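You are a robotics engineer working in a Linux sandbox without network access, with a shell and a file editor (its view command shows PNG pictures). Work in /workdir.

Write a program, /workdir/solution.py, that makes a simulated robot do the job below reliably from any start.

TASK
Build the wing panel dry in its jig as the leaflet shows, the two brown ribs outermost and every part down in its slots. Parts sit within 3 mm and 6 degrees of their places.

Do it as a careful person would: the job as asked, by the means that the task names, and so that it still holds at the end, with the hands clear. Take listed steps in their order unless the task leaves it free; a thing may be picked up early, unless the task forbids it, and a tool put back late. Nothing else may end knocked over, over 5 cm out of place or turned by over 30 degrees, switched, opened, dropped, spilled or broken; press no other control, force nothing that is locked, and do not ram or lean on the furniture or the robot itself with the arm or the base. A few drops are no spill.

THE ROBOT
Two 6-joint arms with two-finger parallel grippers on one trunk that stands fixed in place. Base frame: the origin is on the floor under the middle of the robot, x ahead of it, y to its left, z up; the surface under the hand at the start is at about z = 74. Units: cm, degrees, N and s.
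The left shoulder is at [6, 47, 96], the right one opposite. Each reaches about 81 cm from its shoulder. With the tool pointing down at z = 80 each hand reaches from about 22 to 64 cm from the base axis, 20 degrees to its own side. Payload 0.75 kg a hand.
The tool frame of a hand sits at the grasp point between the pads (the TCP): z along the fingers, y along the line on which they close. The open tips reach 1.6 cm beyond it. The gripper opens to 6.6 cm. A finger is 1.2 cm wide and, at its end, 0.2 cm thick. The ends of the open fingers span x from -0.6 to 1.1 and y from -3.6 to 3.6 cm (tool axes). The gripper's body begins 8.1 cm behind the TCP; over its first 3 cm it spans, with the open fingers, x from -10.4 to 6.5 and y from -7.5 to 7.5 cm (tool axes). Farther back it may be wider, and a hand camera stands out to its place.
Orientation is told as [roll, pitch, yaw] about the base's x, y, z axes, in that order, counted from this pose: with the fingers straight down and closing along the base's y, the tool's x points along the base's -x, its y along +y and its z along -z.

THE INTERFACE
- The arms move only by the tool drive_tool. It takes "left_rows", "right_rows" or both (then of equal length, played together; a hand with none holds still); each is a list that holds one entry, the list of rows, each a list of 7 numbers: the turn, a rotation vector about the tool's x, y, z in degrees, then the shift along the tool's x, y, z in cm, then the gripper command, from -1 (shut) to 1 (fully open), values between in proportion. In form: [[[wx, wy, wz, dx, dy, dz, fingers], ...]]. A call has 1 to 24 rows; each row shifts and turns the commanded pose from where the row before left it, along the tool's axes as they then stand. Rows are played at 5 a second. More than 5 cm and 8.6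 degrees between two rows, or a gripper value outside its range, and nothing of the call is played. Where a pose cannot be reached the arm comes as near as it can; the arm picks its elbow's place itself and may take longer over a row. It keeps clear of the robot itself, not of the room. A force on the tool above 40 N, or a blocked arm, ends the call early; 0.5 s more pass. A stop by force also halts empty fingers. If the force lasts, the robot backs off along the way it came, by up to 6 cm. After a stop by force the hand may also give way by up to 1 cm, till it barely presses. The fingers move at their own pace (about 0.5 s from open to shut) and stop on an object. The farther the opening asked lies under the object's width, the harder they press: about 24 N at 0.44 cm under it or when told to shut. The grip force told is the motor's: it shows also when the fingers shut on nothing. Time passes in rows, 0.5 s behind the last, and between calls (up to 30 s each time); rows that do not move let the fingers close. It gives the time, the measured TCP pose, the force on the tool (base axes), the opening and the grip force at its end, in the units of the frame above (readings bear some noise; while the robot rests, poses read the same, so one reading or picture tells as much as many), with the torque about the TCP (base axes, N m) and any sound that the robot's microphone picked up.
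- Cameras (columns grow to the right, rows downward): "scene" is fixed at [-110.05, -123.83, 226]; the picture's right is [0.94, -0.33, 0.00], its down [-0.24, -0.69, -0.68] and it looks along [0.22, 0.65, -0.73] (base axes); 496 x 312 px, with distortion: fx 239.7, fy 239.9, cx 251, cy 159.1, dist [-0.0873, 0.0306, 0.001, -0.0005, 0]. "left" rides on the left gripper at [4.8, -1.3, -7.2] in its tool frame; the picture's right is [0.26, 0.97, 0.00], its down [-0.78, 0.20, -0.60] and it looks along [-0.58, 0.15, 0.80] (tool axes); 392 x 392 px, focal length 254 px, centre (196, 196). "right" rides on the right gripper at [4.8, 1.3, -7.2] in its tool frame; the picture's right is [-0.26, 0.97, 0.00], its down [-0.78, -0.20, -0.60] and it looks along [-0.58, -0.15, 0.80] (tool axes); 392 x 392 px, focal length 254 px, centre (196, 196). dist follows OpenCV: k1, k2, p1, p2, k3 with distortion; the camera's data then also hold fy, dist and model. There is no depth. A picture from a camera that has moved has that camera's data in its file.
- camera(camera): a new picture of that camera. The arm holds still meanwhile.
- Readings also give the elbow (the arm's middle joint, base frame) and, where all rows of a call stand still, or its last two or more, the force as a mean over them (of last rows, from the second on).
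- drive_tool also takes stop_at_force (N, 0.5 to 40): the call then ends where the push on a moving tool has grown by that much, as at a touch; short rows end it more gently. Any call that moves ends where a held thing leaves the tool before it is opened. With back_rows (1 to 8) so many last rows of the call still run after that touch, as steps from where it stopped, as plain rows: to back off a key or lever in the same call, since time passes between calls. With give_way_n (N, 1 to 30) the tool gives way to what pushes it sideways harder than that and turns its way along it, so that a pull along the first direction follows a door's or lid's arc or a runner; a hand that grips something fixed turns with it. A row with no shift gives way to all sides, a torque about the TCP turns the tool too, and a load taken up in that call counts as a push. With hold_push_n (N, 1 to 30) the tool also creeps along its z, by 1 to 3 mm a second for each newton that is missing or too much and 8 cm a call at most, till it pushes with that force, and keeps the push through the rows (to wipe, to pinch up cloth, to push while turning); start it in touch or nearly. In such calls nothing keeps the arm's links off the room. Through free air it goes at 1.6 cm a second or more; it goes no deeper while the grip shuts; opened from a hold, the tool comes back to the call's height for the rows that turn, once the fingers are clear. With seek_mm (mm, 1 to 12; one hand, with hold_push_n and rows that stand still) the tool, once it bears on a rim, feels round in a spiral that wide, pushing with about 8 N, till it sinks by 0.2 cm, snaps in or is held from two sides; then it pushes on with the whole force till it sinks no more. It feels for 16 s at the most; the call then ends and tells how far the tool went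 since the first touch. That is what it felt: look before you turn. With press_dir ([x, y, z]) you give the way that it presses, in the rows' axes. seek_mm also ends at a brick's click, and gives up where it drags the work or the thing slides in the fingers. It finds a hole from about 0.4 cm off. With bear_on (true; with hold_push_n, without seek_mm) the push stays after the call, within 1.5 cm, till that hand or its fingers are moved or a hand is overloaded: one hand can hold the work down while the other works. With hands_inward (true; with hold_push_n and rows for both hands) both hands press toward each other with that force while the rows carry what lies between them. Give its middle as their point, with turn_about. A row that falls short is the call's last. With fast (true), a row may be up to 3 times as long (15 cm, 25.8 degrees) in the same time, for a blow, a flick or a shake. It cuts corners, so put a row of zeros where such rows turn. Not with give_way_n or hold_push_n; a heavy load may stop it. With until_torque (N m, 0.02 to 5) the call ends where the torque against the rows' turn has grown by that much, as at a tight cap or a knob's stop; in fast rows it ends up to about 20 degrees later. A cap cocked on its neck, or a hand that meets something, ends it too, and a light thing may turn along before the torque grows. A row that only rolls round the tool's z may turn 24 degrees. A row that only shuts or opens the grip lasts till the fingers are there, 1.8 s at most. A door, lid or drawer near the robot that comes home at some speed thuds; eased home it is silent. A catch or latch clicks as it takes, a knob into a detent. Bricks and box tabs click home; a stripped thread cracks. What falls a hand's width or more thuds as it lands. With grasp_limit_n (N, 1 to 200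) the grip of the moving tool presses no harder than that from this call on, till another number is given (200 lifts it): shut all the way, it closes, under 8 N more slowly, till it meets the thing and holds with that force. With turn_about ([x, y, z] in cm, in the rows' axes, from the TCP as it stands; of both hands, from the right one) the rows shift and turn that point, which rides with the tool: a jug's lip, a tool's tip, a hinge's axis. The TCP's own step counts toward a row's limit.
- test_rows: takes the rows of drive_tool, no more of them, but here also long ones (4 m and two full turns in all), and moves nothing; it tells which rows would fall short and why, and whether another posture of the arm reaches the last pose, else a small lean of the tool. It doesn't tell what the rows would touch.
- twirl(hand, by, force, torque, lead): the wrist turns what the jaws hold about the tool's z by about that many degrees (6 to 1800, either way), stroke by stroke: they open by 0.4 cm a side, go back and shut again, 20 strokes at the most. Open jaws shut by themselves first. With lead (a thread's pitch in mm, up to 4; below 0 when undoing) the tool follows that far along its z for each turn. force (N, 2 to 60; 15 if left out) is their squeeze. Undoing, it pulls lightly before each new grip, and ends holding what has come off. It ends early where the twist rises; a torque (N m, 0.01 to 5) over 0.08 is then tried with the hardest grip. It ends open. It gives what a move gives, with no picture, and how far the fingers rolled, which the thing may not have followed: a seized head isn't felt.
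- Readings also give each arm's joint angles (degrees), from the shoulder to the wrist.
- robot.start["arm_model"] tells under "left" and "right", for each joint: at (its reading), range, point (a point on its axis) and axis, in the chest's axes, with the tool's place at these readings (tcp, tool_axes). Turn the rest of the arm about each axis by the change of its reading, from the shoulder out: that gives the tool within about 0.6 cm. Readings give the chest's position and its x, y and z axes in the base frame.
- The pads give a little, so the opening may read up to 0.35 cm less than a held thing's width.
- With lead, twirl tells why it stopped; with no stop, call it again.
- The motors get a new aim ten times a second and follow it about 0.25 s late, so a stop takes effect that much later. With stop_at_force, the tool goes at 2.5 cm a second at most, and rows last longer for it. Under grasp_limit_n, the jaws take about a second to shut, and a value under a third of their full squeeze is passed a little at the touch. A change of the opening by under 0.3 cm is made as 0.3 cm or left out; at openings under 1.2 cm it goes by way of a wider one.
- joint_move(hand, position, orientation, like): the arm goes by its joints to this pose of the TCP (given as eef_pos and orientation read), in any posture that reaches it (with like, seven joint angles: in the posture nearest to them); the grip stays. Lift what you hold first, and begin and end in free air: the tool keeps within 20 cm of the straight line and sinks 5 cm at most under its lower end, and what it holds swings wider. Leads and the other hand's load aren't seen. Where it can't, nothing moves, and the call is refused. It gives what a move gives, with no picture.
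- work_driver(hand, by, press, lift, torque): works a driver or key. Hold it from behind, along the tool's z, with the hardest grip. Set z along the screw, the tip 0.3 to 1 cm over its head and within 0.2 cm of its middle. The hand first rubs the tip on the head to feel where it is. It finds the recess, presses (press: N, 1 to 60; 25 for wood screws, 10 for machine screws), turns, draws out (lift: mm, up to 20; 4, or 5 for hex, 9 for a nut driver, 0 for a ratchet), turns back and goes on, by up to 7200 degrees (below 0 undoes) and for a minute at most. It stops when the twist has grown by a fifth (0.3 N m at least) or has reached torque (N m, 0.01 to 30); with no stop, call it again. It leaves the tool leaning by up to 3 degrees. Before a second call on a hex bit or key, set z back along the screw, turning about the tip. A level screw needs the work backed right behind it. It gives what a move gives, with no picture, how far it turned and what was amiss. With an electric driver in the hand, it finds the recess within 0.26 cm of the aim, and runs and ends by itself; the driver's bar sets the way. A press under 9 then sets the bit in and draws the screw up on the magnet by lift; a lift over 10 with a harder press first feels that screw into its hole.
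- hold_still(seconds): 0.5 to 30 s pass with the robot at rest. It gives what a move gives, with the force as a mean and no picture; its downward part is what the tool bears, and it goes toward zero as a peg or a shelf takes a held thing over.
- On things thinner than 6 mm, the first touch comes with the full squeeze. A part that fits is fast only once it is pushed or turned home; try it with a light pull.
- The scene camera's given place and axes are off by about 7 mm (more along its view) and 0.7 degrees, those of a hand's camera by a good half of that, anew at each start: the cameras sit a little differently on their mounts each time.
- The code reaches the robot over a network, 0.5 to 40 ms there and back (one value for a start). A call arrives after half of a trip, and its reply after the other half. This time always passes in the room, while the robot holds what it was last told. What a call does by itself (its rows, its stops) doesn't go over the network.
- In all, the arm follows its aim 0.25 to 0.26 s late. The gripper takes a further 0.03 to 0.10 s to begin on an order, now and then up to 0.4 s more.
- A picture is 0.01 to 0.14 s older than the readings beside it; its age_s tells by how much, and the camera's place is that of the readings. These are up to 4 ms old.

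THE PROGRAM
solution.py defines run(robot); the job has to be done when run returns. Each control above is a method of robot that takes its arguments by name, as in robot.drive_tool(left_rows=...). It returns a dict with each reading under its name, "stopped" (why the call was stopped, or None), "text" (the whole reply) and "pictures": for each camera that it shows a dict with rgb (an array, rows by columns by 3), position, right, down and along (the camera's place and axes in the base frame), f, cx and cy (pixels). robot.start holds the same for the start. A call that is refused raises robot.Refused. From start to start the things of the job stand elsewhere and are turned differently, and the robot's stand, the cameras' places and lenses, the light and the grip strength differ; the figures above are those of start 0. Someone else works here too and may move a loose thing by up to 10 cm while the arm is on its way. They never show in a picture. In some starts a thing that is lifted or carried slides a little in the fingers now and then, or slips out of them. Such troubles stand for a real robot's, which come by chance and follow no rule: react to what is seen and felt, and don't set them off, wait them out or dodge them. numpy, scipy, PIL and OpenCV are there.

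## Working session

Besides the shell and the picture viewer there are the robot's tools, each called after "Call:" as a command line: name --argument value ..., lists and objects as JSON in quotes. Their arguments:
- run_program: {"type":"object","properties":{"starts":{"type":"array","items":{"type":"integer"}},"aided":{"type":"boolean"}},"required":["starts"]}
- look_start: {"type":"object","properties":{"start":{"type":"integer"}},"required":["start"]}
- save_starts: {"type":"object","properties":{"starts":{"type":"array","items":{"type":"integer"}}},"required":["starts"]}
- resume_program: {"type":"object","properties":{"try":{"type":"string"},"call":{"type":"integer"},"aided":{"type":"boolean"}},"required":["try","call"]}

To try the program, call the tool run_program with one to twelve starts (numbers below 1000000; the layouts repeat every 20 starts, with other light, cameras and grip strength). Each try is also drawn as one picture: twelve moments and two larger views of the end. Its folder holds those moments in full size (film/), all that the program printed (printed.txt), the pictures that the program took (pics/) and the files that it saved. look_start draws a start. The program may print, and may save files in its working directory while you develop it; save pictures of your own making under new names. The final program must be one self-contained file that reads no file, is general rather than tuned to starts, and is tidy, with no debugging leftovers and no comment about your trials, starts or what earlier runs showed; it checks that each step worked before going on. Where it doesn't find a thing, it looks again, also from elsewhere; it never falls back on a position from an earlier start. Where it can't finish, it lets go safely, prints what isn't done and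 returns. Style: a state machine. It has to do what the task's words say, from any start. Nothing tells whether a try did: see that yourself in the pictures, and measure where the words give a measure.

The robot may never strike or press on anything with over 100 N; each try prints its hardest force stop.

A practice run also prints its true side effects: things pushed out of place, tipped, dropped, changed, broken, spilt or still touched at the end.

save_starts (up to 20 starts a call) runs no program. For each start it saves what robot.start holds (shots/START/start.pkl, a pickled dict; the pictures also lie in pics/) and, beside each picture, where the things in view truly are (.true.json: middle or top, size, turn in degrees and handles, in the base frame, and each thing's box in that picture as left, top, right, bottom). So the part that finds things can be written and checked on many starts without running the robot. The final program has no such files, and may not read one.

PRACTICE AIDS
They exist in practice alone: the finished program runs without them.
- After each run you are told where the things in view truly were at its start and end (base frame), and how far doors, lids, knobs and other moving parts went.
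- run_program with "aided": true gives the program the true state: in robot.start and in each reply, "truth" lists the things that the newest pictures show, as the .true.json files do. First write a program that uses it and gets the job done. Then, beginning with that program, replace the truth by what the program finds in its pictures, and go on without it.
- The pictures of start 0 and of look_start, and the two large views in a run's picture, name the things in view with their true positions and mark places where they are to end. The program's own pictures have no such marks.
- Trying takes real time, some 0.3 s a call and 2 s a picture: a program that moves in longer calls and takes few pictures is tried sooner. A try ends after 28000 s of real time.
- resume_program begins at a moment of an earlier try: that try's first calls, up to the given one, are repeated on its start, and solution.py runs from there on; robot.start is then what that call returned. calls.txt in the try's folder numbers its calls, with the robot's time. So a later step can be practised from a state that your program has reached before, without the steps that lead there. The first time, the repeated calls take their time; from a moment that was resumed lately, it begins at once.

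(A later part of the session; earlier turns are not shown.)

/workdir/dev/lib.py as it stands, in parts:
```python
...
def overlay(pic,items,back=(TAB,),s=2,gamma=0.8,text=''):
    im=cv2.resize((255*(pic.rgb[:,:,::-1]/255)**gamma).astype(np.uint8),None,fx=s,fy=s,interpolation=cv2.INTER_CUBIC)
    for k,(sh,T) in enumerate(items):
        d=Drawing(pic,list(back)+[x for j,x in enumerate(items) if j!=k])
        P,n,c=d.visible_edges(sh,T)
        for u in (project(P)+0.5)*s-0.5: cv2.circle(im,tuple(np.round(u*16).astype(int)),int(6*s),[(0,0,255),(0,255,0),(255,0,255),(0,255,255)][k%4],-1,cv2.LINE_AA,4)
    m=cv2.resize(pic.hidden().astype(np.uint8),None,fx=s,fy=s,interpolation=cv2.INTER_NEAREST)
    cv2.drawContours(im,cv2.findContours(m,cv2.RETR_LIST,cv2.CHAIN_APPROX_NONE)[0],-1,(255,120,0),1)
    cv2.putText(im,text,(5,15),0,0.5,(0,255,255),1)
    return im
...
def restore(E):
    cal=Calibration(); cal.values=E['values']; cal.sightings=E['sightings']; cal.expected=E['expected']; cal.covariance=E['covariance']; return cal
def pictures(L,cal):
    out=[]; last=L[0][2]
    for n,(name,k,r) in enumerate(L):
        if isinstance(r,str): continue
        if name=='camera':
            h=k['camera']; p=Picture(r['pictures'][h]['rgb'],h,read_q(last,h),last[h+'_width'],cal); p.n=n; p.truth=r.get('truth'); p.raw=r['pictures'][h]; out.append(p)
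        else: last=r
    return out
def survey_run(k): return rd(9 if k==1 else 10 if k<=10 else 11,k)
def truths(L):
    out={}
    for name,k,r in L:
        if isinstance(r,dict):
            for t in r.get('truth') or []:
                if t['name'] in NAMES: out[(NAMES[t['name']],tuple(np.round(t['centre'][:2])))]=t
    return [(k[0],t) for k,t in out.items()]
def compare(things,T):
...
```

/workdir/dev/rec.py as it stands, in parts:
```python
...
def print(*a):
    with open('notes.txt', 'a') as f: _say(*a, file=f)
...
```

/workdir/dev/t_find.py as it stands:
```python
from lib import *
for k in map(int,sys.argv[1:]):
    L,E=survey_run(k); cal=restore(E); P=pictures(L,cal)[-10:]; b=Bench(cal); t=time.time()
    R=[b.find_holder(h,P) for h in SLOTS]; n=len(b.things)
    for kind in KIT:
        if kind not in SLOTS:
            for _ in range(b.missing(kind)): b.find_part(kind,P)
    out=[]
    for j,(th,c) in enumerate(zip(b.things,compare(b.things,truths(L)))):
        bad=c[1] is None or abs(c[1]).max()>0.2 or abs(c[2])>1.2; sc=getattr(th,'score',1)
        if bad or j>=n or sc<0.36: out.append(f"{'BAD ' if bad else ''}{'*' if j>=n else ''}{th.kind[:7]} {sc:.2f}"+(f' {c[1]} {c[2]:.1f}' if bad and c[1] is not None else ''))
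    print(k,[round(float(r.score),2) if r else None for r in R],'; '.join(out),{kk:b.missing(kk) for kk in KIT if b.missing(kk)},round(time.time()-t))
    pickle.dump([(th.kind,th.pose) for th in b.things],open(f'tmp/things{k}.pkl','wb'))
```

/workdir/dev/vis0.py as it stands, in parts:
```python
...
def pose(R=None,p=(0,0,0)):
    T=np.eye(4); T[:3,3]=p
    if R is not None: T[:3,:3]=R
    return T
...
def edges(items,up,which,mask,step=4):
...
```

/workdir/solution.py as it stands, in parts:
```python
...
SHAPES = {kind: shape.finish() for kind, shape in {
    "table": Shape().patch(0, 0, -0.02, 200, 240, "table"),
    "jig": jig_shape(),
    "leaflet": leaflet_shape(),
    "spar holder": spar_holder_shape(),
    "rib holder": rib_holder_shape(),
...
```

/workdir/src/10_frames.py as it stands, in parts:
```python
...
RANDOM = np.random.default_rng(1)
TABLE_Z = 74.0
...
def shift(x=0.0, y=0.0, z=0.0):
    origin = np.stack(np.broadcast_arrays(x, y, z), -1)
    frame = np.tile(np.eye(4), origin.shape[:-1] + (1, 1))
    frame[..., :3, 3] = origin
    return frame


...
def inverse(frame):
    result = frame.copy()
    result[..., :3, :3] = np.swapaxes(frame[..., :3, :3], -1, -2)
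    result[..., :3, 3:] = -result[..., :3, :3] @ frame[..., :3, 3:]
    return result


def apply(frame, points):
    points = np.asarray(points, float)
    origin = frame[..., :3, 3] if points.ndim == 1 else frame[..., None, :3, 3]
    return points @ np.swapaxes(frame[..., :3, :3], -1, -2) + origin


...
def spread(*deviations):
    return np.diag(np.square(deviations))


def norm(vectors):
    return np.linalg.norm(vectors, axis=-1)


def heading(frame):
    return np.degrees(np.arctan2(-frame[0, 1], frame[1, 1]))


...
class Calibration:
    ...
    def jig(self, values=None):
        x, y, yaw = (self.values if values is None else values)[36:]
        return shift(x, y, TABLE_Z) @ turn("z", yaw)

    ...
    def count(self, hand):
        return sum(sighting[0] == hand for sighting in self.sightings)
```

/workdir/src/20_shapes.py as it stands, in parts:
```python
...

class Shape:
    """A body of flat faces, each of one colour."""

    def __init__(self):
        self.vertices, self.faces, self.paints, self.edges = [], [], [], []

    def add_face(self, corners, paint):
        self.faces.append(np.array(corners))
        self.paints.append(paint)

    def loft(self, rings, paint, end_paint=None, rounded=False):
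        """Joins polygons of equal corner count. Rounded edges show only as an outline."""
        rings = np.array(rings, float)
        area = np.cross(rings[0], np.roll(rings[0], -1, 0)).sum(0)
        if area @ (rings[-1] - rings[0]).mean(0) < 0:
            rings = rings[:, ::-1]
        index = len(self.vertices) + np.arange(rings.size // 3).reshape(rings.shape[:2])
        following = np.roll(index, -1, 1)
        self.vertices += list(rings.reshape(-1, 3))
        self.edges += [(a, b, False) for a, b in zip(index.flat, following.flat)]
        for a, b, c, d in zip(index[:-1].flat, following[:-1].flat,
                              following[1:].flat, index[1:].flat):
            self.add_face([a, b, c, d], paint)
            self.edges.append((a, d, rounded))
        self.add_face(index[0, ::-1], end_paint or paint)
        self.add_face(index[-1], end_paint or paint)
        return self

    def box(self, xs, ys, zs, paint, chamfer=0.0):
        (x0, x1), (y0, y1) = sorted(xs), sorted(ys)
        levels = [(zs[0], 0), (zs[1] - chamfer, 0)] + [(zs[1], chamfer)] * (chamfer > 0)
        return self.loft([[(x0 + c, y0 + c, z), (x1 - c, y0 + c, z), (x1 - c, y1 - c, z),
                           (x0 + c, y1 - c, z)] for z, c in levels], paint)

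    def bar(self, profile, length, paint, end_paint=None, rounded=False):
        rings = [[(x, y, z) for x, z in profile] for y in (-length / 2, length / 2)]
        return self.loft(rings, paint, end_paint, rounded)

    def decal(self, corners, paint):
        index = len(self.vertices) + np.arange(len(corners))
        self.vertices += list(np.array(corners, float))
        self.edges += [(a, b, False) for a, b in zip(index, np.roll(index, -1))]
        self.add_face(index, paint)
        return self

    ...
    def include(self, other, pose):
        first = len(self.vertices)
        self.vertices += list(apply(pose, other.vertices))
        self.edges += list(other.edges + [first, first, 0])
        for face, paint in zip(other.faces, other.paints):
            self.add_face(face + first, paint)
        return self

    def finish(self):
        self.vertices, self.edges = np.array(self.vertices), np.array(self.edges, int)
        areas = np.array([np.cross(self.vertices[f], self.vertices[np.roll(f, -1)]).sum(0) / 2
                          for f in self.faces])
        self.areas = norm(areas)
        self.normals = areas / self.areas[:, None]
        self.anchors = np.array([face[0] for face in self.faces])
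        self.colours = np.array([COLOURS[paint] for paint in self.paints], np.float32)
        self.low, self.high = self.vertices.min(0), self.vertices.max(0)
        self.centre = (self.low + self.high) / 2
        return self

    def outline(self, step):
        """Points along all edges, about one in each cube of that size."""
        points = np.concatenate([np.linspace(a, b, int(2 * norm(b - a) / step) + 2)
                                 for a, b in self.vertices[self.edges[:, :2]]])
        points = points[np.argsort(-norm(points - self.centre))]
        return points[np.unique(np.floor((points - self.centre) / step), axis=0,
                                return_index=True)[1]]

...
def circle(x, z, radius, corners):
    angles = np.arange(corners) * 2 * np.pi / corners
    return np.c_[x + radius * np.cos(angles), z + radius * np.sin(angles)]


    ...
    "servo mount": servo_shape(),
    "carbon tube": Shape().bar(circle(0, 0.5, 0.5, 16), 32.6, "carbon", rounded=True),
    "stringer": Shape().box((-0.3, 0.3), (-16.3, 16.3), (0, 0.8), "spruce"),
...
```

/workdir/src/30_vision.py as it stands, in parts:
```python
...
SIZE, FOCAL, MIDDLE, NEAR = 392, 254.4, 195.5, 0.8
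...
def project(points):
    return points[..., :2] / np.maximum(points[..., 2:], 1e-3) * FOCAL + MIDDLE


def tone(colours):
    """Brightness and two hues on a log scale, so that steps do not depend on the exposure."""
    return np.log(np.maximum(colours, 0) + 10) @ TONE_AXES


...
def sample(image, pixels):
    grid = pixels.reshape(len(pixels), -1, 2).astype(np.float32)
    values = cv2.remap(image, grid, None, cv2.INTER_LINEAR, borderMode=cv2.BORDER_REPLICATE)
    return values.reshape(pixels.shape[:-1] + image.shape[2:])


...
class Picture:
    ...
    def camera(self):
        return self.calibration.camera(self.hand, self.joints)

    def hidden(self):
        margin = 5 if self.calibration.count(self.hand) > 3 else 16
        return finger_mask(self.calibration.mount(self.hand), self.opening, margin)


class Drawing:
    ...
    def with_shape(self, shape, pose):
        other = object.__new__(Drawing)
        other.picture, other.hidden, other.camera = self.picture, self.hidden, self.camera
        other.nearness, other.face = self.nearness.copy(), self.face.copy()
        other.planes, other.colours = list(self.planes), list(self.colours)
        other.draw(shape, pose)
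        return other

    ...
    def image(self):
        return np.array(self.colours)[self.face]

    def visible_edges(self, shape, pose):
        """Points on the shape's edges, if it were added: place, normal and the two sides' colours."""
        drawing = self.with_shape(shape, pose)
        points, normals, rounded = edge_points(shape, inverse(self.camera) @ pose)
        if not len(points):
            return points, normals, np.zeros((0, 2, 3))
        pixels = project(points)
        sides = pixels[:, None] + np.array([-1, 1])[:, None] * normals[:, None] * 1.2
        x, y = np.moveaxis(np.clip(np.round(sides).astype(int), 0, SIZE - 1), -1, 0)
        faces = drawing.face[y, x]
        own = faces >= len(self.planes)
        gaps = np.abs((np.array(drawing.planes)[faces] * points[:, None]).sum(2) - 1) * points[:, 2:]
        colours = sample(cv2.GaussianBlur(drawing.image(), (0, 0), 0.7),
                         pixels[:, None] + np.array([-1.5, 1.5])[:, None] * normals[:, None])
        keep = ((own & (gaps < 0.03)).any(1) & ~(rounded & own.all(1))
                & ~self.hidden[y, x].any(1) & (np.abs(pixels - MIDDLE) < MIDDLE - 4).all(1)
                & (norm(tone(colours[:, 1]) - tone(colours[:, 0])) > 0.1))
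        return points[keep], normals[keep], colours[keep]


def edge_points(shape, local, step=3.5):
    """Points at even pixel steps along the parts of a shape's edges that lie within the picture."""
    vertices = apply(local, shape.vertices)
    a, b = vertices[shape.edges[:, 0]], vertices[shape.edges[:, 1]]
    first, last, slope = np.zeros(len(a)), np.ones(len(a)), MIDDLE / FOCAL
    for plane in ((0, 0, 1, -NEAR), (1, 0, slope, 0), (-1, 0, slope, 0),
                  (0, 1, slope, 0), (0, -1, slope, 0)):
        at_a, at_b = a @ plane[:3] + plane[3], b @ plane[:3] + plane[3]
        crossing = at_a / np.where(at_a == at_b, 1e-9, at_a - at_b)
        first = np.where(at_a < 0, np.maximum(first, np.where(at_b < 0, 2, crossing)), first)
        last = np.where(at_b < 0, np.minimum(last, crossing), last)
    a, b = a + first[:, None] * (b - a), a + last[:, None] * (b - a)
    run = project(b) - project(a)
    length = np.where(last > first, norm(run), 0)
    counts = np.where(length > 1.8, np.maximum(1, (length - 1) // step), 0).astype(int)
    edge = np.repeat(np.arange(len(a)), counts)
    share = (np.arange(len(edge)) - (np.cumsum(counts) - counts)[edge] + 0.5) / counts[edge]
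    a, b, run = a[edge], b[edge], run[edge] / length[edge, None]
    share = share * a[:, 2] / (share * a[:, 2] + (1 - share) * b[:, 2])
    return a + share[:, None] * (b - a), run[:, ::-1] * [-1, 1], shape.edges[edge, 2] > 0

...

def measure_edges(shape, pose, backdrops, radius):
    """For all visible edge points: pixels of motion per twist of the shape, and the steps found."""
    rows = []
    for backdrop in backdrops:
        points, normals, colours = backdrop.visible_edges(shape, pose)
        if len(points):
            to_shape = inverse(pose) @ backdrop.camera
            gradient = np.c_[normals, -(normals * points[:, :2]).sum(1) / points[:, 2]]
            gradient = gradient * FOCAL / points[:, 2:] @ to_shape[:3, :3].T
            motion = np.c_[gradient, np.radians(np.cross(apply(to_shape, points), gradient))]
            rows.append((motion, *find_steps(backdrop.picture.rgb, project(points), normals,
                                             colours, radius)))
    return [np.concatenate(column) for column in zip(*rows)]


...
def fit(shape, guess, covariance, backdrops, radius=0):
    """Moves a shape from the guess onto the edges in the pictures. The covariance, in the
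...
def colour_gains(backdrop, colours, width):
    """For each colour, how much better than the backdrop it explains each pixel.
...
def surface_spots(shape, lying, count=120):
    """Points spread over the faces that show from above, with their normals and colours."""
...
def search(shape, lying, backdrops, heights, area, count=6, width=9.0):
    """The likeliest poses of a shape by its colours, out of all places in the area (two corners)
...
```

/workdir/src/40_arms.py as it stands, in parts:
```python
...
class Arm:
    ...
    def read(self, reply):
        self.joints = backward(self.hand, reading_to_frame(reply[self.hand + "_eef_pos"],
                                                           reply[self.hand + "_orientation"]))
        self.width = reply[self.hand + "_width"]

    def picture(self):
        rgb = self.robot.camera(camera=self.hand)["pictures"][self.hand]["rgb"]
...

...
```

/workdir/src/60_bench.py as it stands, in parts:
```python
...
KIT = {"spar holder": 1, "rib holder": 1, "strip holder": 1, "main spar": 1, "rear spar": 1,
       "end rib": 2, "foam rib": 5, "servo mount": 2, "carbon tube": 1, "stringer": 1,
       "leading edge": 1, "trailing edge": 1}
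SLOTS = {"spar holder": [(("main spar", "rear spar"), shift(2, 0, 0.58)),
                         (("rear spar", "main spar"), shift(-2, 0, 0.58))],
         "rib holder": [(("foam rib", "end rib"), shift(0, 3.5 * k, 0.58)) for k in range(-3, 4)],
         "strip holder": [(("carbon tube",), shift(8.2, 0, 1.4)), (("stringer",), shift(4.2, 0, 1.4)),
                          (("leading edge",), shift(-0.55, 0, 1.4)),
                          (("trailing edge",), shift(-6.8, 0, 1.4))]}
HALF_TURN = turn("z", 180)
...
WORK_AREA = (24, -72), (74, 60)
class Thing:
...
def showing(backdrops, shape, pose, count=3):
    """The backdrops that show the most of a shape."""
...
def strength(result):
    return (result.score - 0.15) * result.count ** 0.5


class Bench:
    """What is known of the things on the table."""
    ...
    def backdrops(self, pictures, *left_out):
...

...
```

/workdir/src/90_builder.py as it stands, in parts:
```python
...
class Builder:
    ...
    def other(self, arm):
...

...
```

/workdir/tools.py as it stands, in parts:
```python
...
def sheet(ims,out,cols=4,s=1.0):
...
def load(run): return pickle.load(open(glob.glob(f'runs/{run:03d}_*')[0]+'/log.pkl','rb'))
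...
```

View /workdir/tmp/a.png

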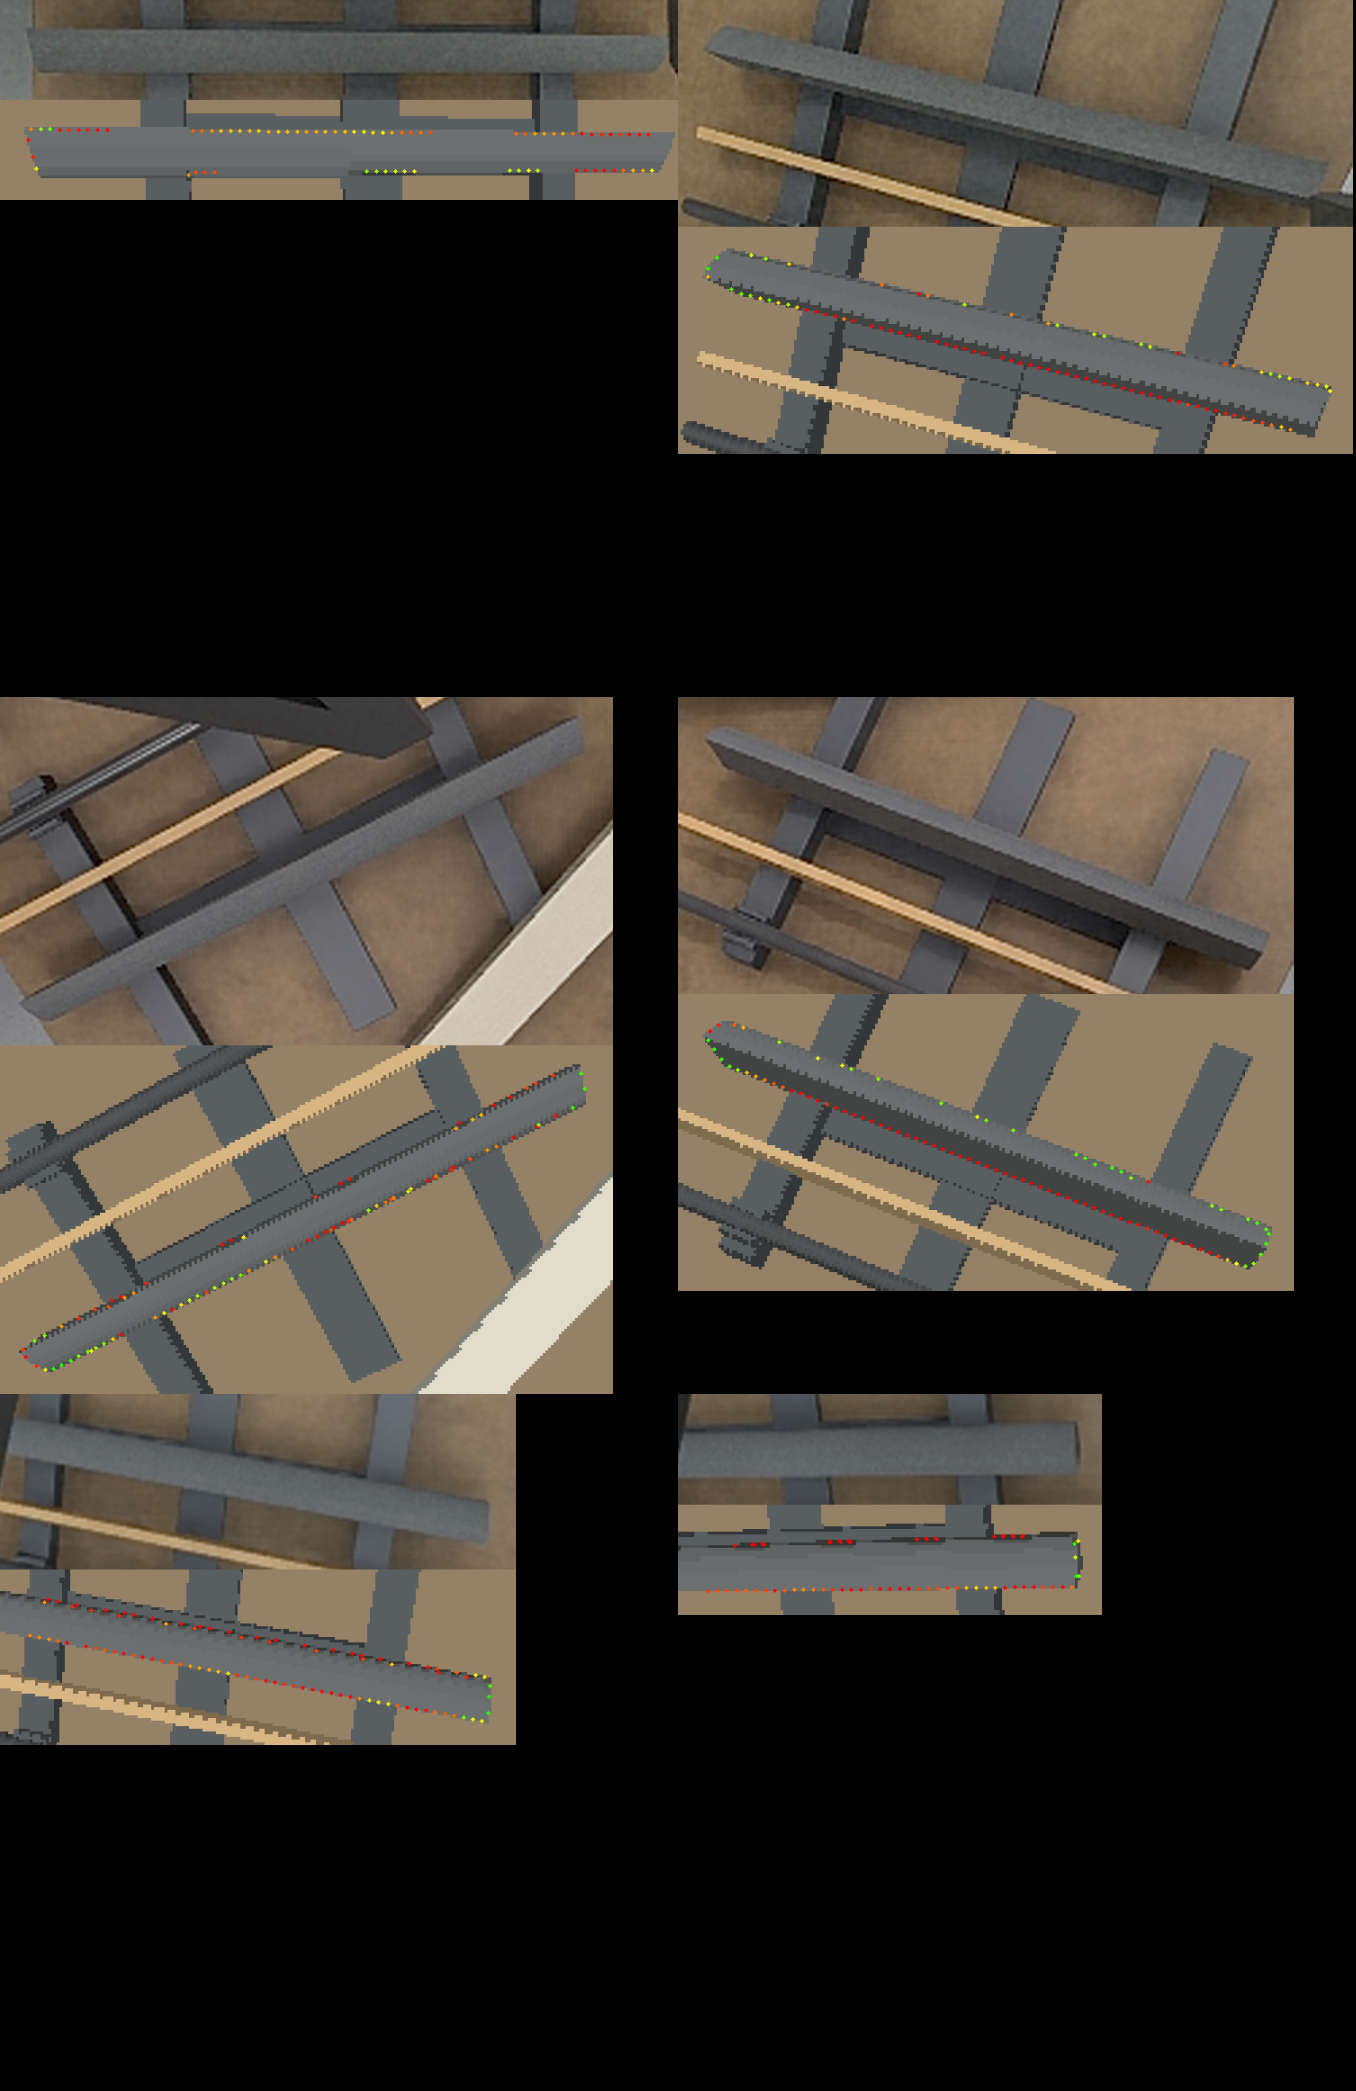

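```bash
cd /workdir && python3 - <<'E'
p='src/20_shapes.py'; s=open(p).read()
a=s.index('class Shape:'); b=s.index('    def box(')
s=s[:a]+'''class Shape:
    """A body of flat faces, each of one colour."""

    def __init__(self):
        self.vertices, self.faces, self.paints = [], [], []

    def add_face(self, corners, paint):
        self.faces.append(np.array(corners))
        self.paints.append(paint)

    def loft(self, rings, paint, end_paint=None):
        """Joins polygons of equal corner count."""
        rings = np.array(rings, float)
        area = np.cross(rings[0], np.roll(rings[0], -1, 0)).sum(0)
        if area @ (rings[-1] - rings[0]).mean(0) < 0:
            rings = rings[:, ::-1]
        index = len(self.vertices) + np.arange(rings.size // 3).reshape(rings.shape[:2])
        following = np.roll(index, -1, 1)
        self.vertices += list(rings.reshape(-1, 3))
        for corners in zip(index[:-1].flat, following[:-1].flat, following[1:].flat, index[1:].flat):
            self.add_face(corners, paint)
        self.add_face(index[0, ::-1], end_paint or paint)
        self.add_face(index[-1], end_paint or paint)
        return self

'''+s[b:]
s=s.replace('''    def bar(self, profile, length, paint, end_paint=None, rounded=False):''','''    def bar(self, profile, length, paint, end_paint=None):''').replace("return self.loft(rings, paint, end_paint, rounded)","return self.loft(rings, paint, end_paint)")
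s=s.replace('''        self.edges += [(a, b, False) for a, b in zip(index, np.roll(index, -1))]\n''','').replace('''        self.edges += list(other.edges + [first, first, 0])\n''','')
s=s.replace('''        self.vertices, self.edges = np.array(self.vertices), np.array(self.edges, int)
''','''        self.vertices = np.array(self.vertices)
''')
s=s.replace('''        self.centre = (self.low + self.high) / 2
''','''        self.centre = (self.low + self.high) / 2
        owners = {}
        for k, face in enumerate(self.faces):
            for pair in zip(face, np.roll(face, -1)):
                owners.setdefault(tuple(sorted(pair)), []).append(k)
        self.edges = np.array(list(owners))
        self.edge_faces = np.array([(faces[0], faces[-1]) for faces in owners.values()])
        self.gentle = ((self.normals[self.edge_faces].prod(1).sum(1) > 0.78)
                       & (np.ptp(self.edge_faces, axis=1) > 0))
''')
s=s.replace("self.vertices[self.edges[:, :2]]","self.vertices[self.edges]").replace(", rounded=True","")
open(p,'w').write(s)

p='src/30_vision.py'; s=open(p).read()
a=s.index('    def visible_edges('); b=s.index('def measure_edges(')
s=s[:a]+'''    def visible_edges(self, shape, pose):
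        """Points on the shape's edges, if it were added: place, normal, the step in tone
        across them, and which of their two sides may lie in the shape's shadow."""
        points, normals = edge_points(shape, inverse(self.camera) @ pose)
        if not len(points):
            return points, normals, np.zeros((0, 3)), np.zeros((0, 2))
        drawing, pixels = self.with_shape(shape, pose), project(points)
        sides = pixels[:, None] + np.array([-1, 1])[:, None] * normals[:, None] * 1.2
        x, y = np.moveaxis(np.clip(np.round(sides).astype(int), 0, SIZE - 1), -1, 0)
        faces = drawing.face[y, x]
        own = faces >= len(self.planes)
        behind = ((np.array(drawing.planes)[faces] * points[:, None]).sum(2) - 1) * points[:, 2:]
        tones = tone(sample(cv2.GaussianBlur(drawing.image(), (0, 0), 0.7),
                            pixels[:, None] + np.array([-1.5, 1.5])[:, None] * normals[:, None]))
        steps = tones[:, 1] - tones[:, 0]
        keep = ((own & (behind < 0.06)).any(1) & ~self.hidden[y, x].any(1)
                & (np.abs(pixels - MIDDLE) < MIDDLE - 4).all(1) & (norm(steps) > 0.12))
        return points[keep], normals[keep], steps[keep], ~own[keep]


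def edge_points(shape, local, step=3.5):
    """Points at even pixel steps along the creases and outlines that lie within the picture."""
    vertices = apply(local, shape.vertices)
    facing = (shape.normals @ local[:3, :3].T * vertices[shape.anchors]).sum(1) < 0
    facing = facing[shape.edge_faces].sum(1)
    a, b = vertices[shape.edges[(facing == 1) | (facing == 2) & ~shape.gentle].T]
    first, last, slope = np.zeros(len(a)), np.ones(len(a)), MIDDLE / FOCAL
    for plane in ((0, 0, 1, -NEAR), (1, 0, slope, 0), (-1, 0, slope, 0),
                  (0, 1, slope, 0), (0, -1, slope, 0)):
        at_a, at_b = a @ plane[:3] + plane[3], b @ plane[:3] + plane[3]
        crossing = at_a / np.where(at_a == at_b, 1e-9, at_a - at_b)
        first = np.where(at_a < 0, np.maximum(first, np.where(at_b < 0, 2, crossing)), first)
        last = np.where(at_b < 0, np.minimum(last, crossing), last)
    a, b = a + first[:, None] * (b - a), a + last[:, None] * (b - a)
    run = project(b) - project(a)
    length = np.where(last > first, norm(run), 0)
    counts = np.where(length > 1.8, np.maximum(1, (length - 1) // step), 0).astype(int)
    edge = np.repeat(np.arange(len(a)), counts)
    share = (np.arange(len(edge)) - (np.cumsum(counts) - counts)[edge] + 0.5) / counts[edge]
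    a, b, run = a[edge], b[edge], run[edge] / length[edge, None]
    share = share * a[:, 2] / (share * a[:, 2] + (1 - share) * b[:, 2])
    return a + share[:, None] * (b - a), run[:, ::-1] * [-1, 1]


def find_steps(rgb, pixels, normals, expected, shaded, radius):
    """Looks across each edge for its step in tone. Gives, for each pixel of the way, how alike
    the step there is, and the offsets and likenesses of the three best steps."""
    line = pixels[:, None] + np.arange(-radius - 2.5, radius + 3)[:, None] * normals[:, None]
    along = (normals[:, ::-1] * [1, -1])[:, None]
    profile = sum(sample(rgb, line + side * along) for side in (-1.2, 0, 1.2)) / 3
    tones = tone(profile)
    steps = tones[:, 4:-1] - tones[:, 1:-4]
    wanted = np.repeat(expected[:, None], steps.shape[1], 1)
    slack = 0.15 + 0.45 * shaded
    wanted[..., 0] += np.clip(steps[..., 0] - wanted[..., 0], -slack[:, 1:], slack[:, :1])
    likeness = 2 * (steps * wanted).sum(2) / ((steps ** 2 + wanted ** 2).sum(2) + 0.012)
    likeness = np.clip(likeness, 0, 1) ** 4
    slope = norm(profile[:, 2:-1] - profile[:, 1:-2] + 0.5 * (profile[:, 3:] - profile[:, :-3]))
    before, here, after = slope[:, :-2], slope[:, 1:-1], slope[:, 2:]
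    peak = (here >= before) & (here > after)
    offsets = np.arange(-radius, radius + 1) + peak * 0.5 * (before - after) / np.minimum(
        before - 2 * here + after, -1e-6)
    best = np.argsort(-likeness * peak, 1)[:, :3]
    return (likeness, np.take_along_axis(offsets, best, 1),
            np.take_along_axis(likeness * peak, best, 1))


'''+s[b:]
s=s.replace("points, normals, colours = backdrop.visible_edges(shape, pose)","points, normals, *looks = backdrop.visible_edges(shape, pose)").replace('''                                             colours, radius)))''','''                                             *looks, radius)))''')
open(p,'w').write(s)
p='dev/lib.py'; s=open(p).read()
s=s.replace("P,n,c=d.visible_edges(sh,T)","P=d.visible_edges(sh,T)[0]")
s+='''
def show(back,sh,T,s=3,rot=True):
    P,n,*c=back.visible_edges(sh,T); px=project(P)
    if not len(P): return np.zeros((10,10,3),np.uint8)
    lk,off,best=find_steps(back.picture.rgb,px,n,*c,3)
    w=(best*np.exp(-0.5*(off/0.8)**2)).max(1)
    im=cv2.resize((255*(back.picture.rgb[:,:,::-1]/255)**0.7).astype(np.uint8),None,fx=s,fy=s,interpolation=cv2.INTER_CUBIC)
    md=cv2.resize((255*(back.with_shape(sh,T).image()[:,:,::-1]/255)**0.7).astype(np.uint8),None,fx=s,fy=s,interpolation=cv2.INTER_NEAREST)
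    for u,v in zip((px+0.5)*s-0.5,w): cv2.circle(md,tuple(np.round(u).astype(int)),2,(0,int(255*min(1,2*v)),int(255*min(1,2-2*v))),-1)
    lo=(np.clip(px.min(0)-10,0,391)*s).astype(int); hi=(np.clip(px.max(0)+10,0,391)*s).astype(int); w=np.s_[lo[1]:hi[1],lo[0]:hi[0]]
    return np.vstack([im[w],md[w]]) if hi[0]-lo[0]>hi[1]-lo[1] or not rot else np.rot90(np.hstack([im[w],md[w]]),-1).copy()
'''
open(p,'w').write(s)
E
cat > dev/t_score.py <<'E'
from lib import *
import collections
# scores at the true places (in my gauge) and at decoys
S=collections.defaultdict(list); D=collections.defaultdict(list); Er=collections.defaultdict(list)
for k in range(20):
    L,E=survey_run(k); cal=restore(E); P=pictures(L,cal)[-10:]; b=Bench(cal)
    things=[Thing(a,c) for a,c in pickle.load(open(f'tmp/things{k}.pkl','rb'))]
    C=compare(things,truths(L)); b.things=[t for t,c in zip(things,C) if c[1] is not None and abs(c[1]).max()<0.4 and abs(c[2])<3]
    if not any(t.kind=='leading edge' for t in b.things) and k not in(1,7,13,17):
        h=[t for t in b.things if t.kind=='strip holder'][0]; b.things.append(Thing('leading edge',h.pose@SLOTS['strip holder'][2][1]))
    for th in b.things:
        if th.kind=='foam rib' and len(S[th.kind])>k: continue
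        B=showing(b.backdrops(P,th),th.shape,th.pose); d=spread(0.1,0.1,0.05,0.3,0.3,0.3)
        r=fit(th.shape,th.pose,d,B); S[th.kind].append(r.score); th.pose=r.pose
        D[th.kind,'flip'].append(strength(fit(th.shape,th.pose@HALF_TURN,d,B))/strength(r))
        D[th.kind,'off'].append(fit(th.shape,th.pose@shift(1.7,1.7),d*9,B,8).score)
    for t,c in zip(b.things,compare(b.things,truths(L))):
        if c[1] is not None: Er[t.kind].append(np.r_[c[1],c[2]])
for kind in KIT: print(f'{kind:14}',np.percentile(S[kind],[0,15,50]),'flip',np.percentile(D[kind,'flip'],[50,100]),'off',np.percentile(D[kind,'off'],[50,100]),'err',np.mean(Er[kind],0),np.std(Er[kind],0))
E
python3 dev/t_score.py
```

```text
spar holder    [0.33 0.36 0.4 ] flip [1.01 1.07] off [0.16 0.38] err [-0.   -0.03  0.02 -0.02] [0.05 0.06 0.08 0.25]
rib holder     [0.29 0.33 0.37] flip [1.   1.09] off [0.22 0.28] err [ 0.03  0.07 -0.04  0.14] [0.02 0.04 0.06 0.25]
strip holder   [0.33 0.35 0.39] flip [0.92 1.1 ] off [0.29 0.4 ] err [-0.01 -0.08 -0.07 -0.09] [0.03 0.09 0.04 0.29]
main spar      [0.26 0.43 0.51] flip [1.   1.03] off [0.3  0.58] err [ 0.03 -0.04  0.01  0.01] [0.1  0.07 0.07 0.27]
rear spar      [0.47 0.55 0.59] flip [1.   1.01] off [0.48 0.63] err [ 0.   -0.03 -0.01  0.04] [0.04 0.06 0.08 0.25]
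end rib        [0.35 0.46 0.52] flip [0.26 0.48] off [0.21 0.43] err [-0.    0.03 -0.03  0.12] [0.04 0.05 0.08 0.29]
foam rib       [0.43 0.52 0.62] flip [0.19 0.39] off [0.33 0.39] err [ 0.01  0.04 -0.03  0.14] [0.03 0.04 0.07 0.29]
servo mount    [0.39 0.62 0.67] flip [0.52 0.58] off [0.23 0.76] err [-0.01  0.02 -0.06  0.01] [0.03 0.06 0.12 0.42]
carbon tube    [0.49 0.51 0.59] flip [0.97 1.66] off [0.48 0.65] err [-0.   -0.06 -0.07 -0.11] [0.03 0.05 0.05 0.3 ]
stringer       [0.41 0.45 0.55] flip [1.   1.03] off [0.13 0.52] err [-0.01 -0.06 -0.08 -0.09] [0.03 0.06 0.06 0.3 ]
leading edge   [0.27 0.55 0.66] flip [0.02 1.29] off [0.38 0.67] err [-0.01 -0.06 -0.05 -0.06] [0.03 0.06 0.09 0.35]
trailing edge  [0.62 0.72 0.82] flip [0.22 0.6 ] off [0.71 0.9 ] err [-0.03 -0.06 -0.   -0.04] [0.03 0.05 0.07 0.23]
```

```bash
cd /workdir && cp -r tmp tmp_old 2>/dev/null; timeout 575 dev/par dev/t_find.py 0 1 2 3 4 5 6 9 14 15 12 17
```

```text
0 [0.47, 0.41, 0.54] *servo m 0.76; *servo m 0.70; *trailin 0.90 {} 41
2 [0.41, 0.4, 0.43] BAD strip h 1.00 [-0.06 -0.24 -0.14] -0.4; BAD stringe 0.44 [-0.04 -0.25 -0.16] -0.4; *servo m 0.62; *servo m 0.63; *trailin 0.89 {} 39
4 [0.47, 0.41, 0.43] BAD trailin 0.31 [-8.71 -0.5  -0.17] 0.9; BAD *servo m 0.67 [0.07 0.03 0.2 ] 0.5; *servo m 0.68 {} 35
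6 [0.26, None, 0.42] *rear sp 0.70; *end rib 0.29; *end rib 0.27; *foam ri 0.40; *foam ri 0.39; *foam ri 0.41; *foam ri 0.41; *foam ri 0.42; *servo m 0.68; *carbon  0.59; *trailin 0.89 {'rib holder': 1, 'servo mount': 1} 79
14 [0.29, 0.37, 0.46] *rear sp 0.74; *servo m 0.66; *servo m 0.68; *trailin 0.77 {} 47
12 [0.48, 0.29, 0.49] *servo m 0.46; BAD *servo m 0.44 [-0.04  0.11 -0.38] -0.8; *trailin 0.89 {} 38
1 [0.52, 0.33, 0.31] *servo m 0.76; *servo m 0.70; *leading 0.74 {} 42
3 [0.45, 0.45, 0.44] *servo m 0.68; BAD *servo m 0.65 [ 0.    0.   -0.21] 0.5; *trailin 0.84 {} 40
5 [0.53, 0.34, 0.45] *trailin 0.65 {'servo mount': 2} 40
9 [0.3, 0.39, 0.4] *rear sp 0.63; *servo m 0.77; *servo m 0.67 {} 42
15 [0.4, 0.4, 0.42] *servo m 0.72; *servo m 0.64; *trailin 0.90 {} 42
17 [0.46, 0.39, 0.32] *servo m 0.60; *servo m 0.62; *leading 0.72 {} 41
```

```bash
cd /workdir && cat > tmp/v.py <<'E'
import sys; sys.path.insert(0,'dev')
from lib import *
out=[]
for k in map(int,sys.argv[1:]):
    L,E=survey_run(k); cal=restore(E); P=pictures(L,cal)
    things=[(SHAPES[a],c) for a,c in pickle.load(open(f'tmp/things{k}.pkl','rb'))]+[(SHAPES['jig'],cal.jig())]
    out+=[overlay(p,things,s=1) for p in P[-5:]]
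    print([(t['centre'],t['yaw']) for kind,t in truths(L) if kind in('servo mount','rib holder')], cal.count('left'))
sheet(out,'tmp/a.png',5,1.0)
E
python3 tmp/v.py 5 6 12
```

```text
[([33.5, 27.0, 75.5], 80.0), ([40.2, 37.6, 75.5], -90.0), ([53.4, 29.5, 74.7], -98.0)] 7
[([35.8, 11.3, 75.5], -159.0), ([42.5, 23.6, 75.5], -140.0), ([57.5, 14.4, 74.7], -88.0)] 7
[([39.5, 25.3, 75.5], -78.0), ([38.6, 36.9, 75.5], 6.0), ([52.2, 31.8, 74.7], -93.0)] 7
```

View /workdir/tmp/a.png

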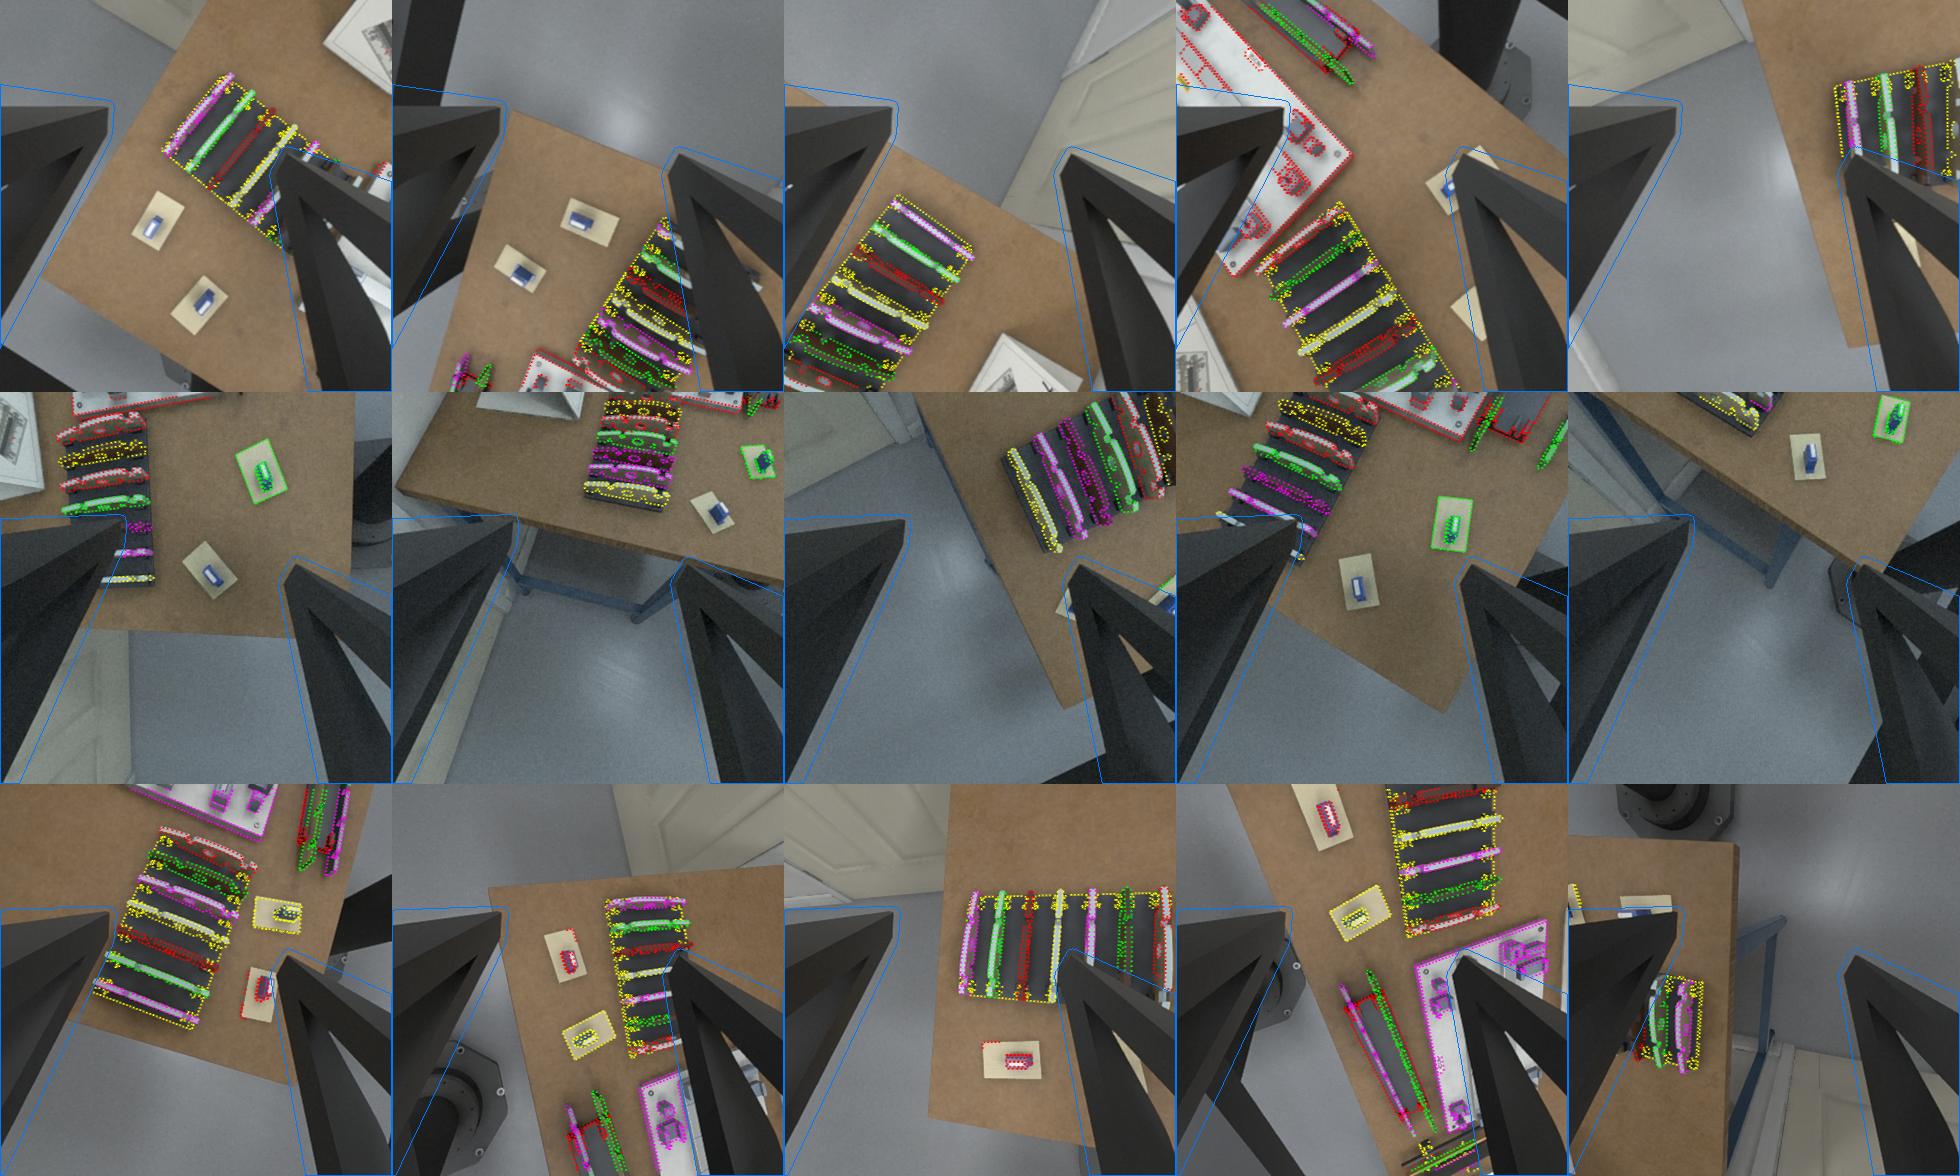

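```bash
cd /workdir && cat > tmp/v3.py <<'E'
import sys; sys.path.insert(0,'dev')
from lib import *
def light_old(backdrop):
    def misfit(difference): return np.minimum(((difference / np.float32([0.3, 0.13, 0.13])) ** 2).sum(-1), 9) / 9
    seen = tone(cv2.GaussianBlur(backdrop.picture.rgb, (0, 0), 0.8)); error = seen - tone(backdrop.image())
    usable = error[~backdrop.hidden & (backdrop.face > 0)][::23]; trials = usable[RANDOM.integers(len(usable), size=200)]
    support = (1 - misfit(1.5 * (usable[None] - trials[:, None]))).sum(1); support *= np.exp(-0.5 * ((trials / [0.35, 0.2, 0.2]) ** 2).sum(1))
    m=(backdrop.face>1)&~backdrop.hidden
    return usable[misfit(usable - trials[support.argmax()]) < 0.3].mean(0), np.median(error[m],0) if m.sum()>3000 else None
for k in (5,6):
    L,E=survey_run(k); cal=restore(E); P=pictures(L,cal); b=Bench(cal)
    for p,B in list(zip(P,b.backdrops(P)))[::1]:
        if p.hand=='left': print(k,p.hand,*light_old(B))
ext=[]
for k in range(20):
    L,E=survey_run(k); cal=restore(E); J=cal.jig()[:3,3]
    pts=np.concatenate([apply(c,SHAPES[a].vertices) for a,c in pickle.load(open(f'tmp/things{k}.pkl','rb'))]); ext.append(np.r_[pts.min(0)[:2],pts.max(0)[:2],pts[:,1].min()-J[1],pts[:,1].max()-J[1]])
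print(np.min(ext,0),np.max(ext,0))
E
python3 tmp/v3.py
```

```text
5 left [-0.07  0.   -0.03] [ 0.01  0.01 -0.02]
5 left [-0.07 -0.01 -0.03] [ 0.01  0.01 -0.01]
5 left [-0.08  0.   -0.03] [ 0.02  0.02 -0.01]
5 left [-0.08  0.   -0.03] [-0.03  0.01 -0.01]
5 left [-0.01 -0.01 -0.04] [ 0.05  0.02 -0.01]
5 left [ 0.06 -0.01 -0.04] [ 0.15  0.02 -0.02]
5 left [-0.07  0.   -0.03] [ 0.01  0.01 -0.01]
5 left [-0.01 -0.01 -0.05] None
5 left [-0.   -0.04 -0.06] None
5 left [-0.05  0.02 -0.04] None
5 left [-0.04 -0.01 -0.04] [ 0.04  0.02 -0.01]
5 left [-0.01 -0.01 -0.05] None
6 left [-0.21 -0.14  0.01] [-0.17 -0.12  0.03]
6 left [-0.27 -0.13  0.01] [-0.22 -0.12  0.03]
6 left [-0.14 -0.12  0.02] [-0.12 -0.12  0.03]
6 left [-0.23 -0.13  0.01] [-0.21 -0.12  0.03]
6 left [-0.18 -0.14  0.01] [-0.15 -0.12  0.03]
6 left [-0.19 -0.13  0.01] [-0.14 -0.12  0.03]
6 left [-0.14 -0.13  0.01] [-0.12 -0.12  0.03]
6 left [-0.17 -0.14 -0.  ] None
6 left [-0.2  -0.14 -0.01] None
6 left [-0.24 -0.15 -0.01] None
6 left [-0.24 -0.14 -0.  ] [-0.21 -0.11  0.03]
6 left [-0.13 -0.15 -0.01] None
[ 25.59 -68.13  62.11  26.12 -58.66  44.05] [ 34.14 -45.47  81.56  50.87 -44.15  50.69]
```

```bash
cd /workdir && cat > tmp/v4.py <<'E'
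import sys; sys.path.insert(0,'dev')
from lib import *
out=[]
for k in (5,6):
    L,E=survey_run(k); cal=restore(E); P=pictures(L,cal)[-10:]; b=Bench(cal)
    b.things=[Thing(a,c) for a,c in pickle.load(open(f'tmp/things{k}.pkl','rb')) if a!='servo mount']
    B=b.backdrops(P); sh=SHAPES['servo mount']
    G=search(sh,np.eye(4),B,TABLE_Z+np.array([0,0.6,1.4]),WORK_AREA,6,6.0)
    for g in G:
        r=fit(sh,g,spread(0.4,0.8,0.4,2,8,7),showing(B,sh,g),12); print(k,g[:3,3],round(heading(g)),round(r.score,2),r.count)
    pts,nm,paint,pal=surface_spots(sh,np.eye(4)); print(pal,np.bincount(paint))
    for x in B[5:7]:
        w=int(6*FOCAL/(x.camera[2,3]-74)); g=colour_gains(x,pal,w)
        out+=[x.picture.rgb[:,:,::-1].astype(np.uint8)]+[np.clip(128+127*np.repeat(a[...,None],3,2),0,255).astype(np.uint8) for a in g[[0,1,3,4]]]
sheet(out,'tmp/a.png',5,0.7)
E
python3 tmp/v4.py
```

```text
5 [33.57 27.33 74.6 ] 169 0.63 220
5 [39.84 37.56 74.  ] 0 0.61 214
5 [33.9  26.67 74.  ] -169 0.64 212
5 [39.84 37.89 75.4 ] 11 0.61 215
5 [39.51 37.89 74.  ] 21 0.62 214
5 [40.17 37.56 74.  ] 180 0.45 207
[[ 26.32  37.6   62.04]
 [ 56.    80.   132.  ]
 [ 90.24  88.36  70.5 ]
 [103.4  106.22 104.81]
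 [192.   188.   150.  ]
 [220.   226.   223.  ]] [15 27  8  2 60  8]
6 [35.55 11.82 74.  ] -74 0.67 311
6 [42.48 24.03 74.  ] -53 0.65 296
6 [35.88 11.82 74.  ] -53 0.67 314
6 [35.55 12.81 75.4 ] -74 0.67 305
6 [42.48 24.36 74.  ] -32 0.65 290
6 [36.21 12.15 74.  ] -32 0.67 308
[[ 26.32  37.6   62.04]
 [ 56.    80.   132.  ]
 [ 90.24  88.36  70.5 ]
 [103.4  106.22 104.81]
 [192.   188.   150.  ]
 [220.   226.   223.  ]] [15 27  8  2 60  8]
```

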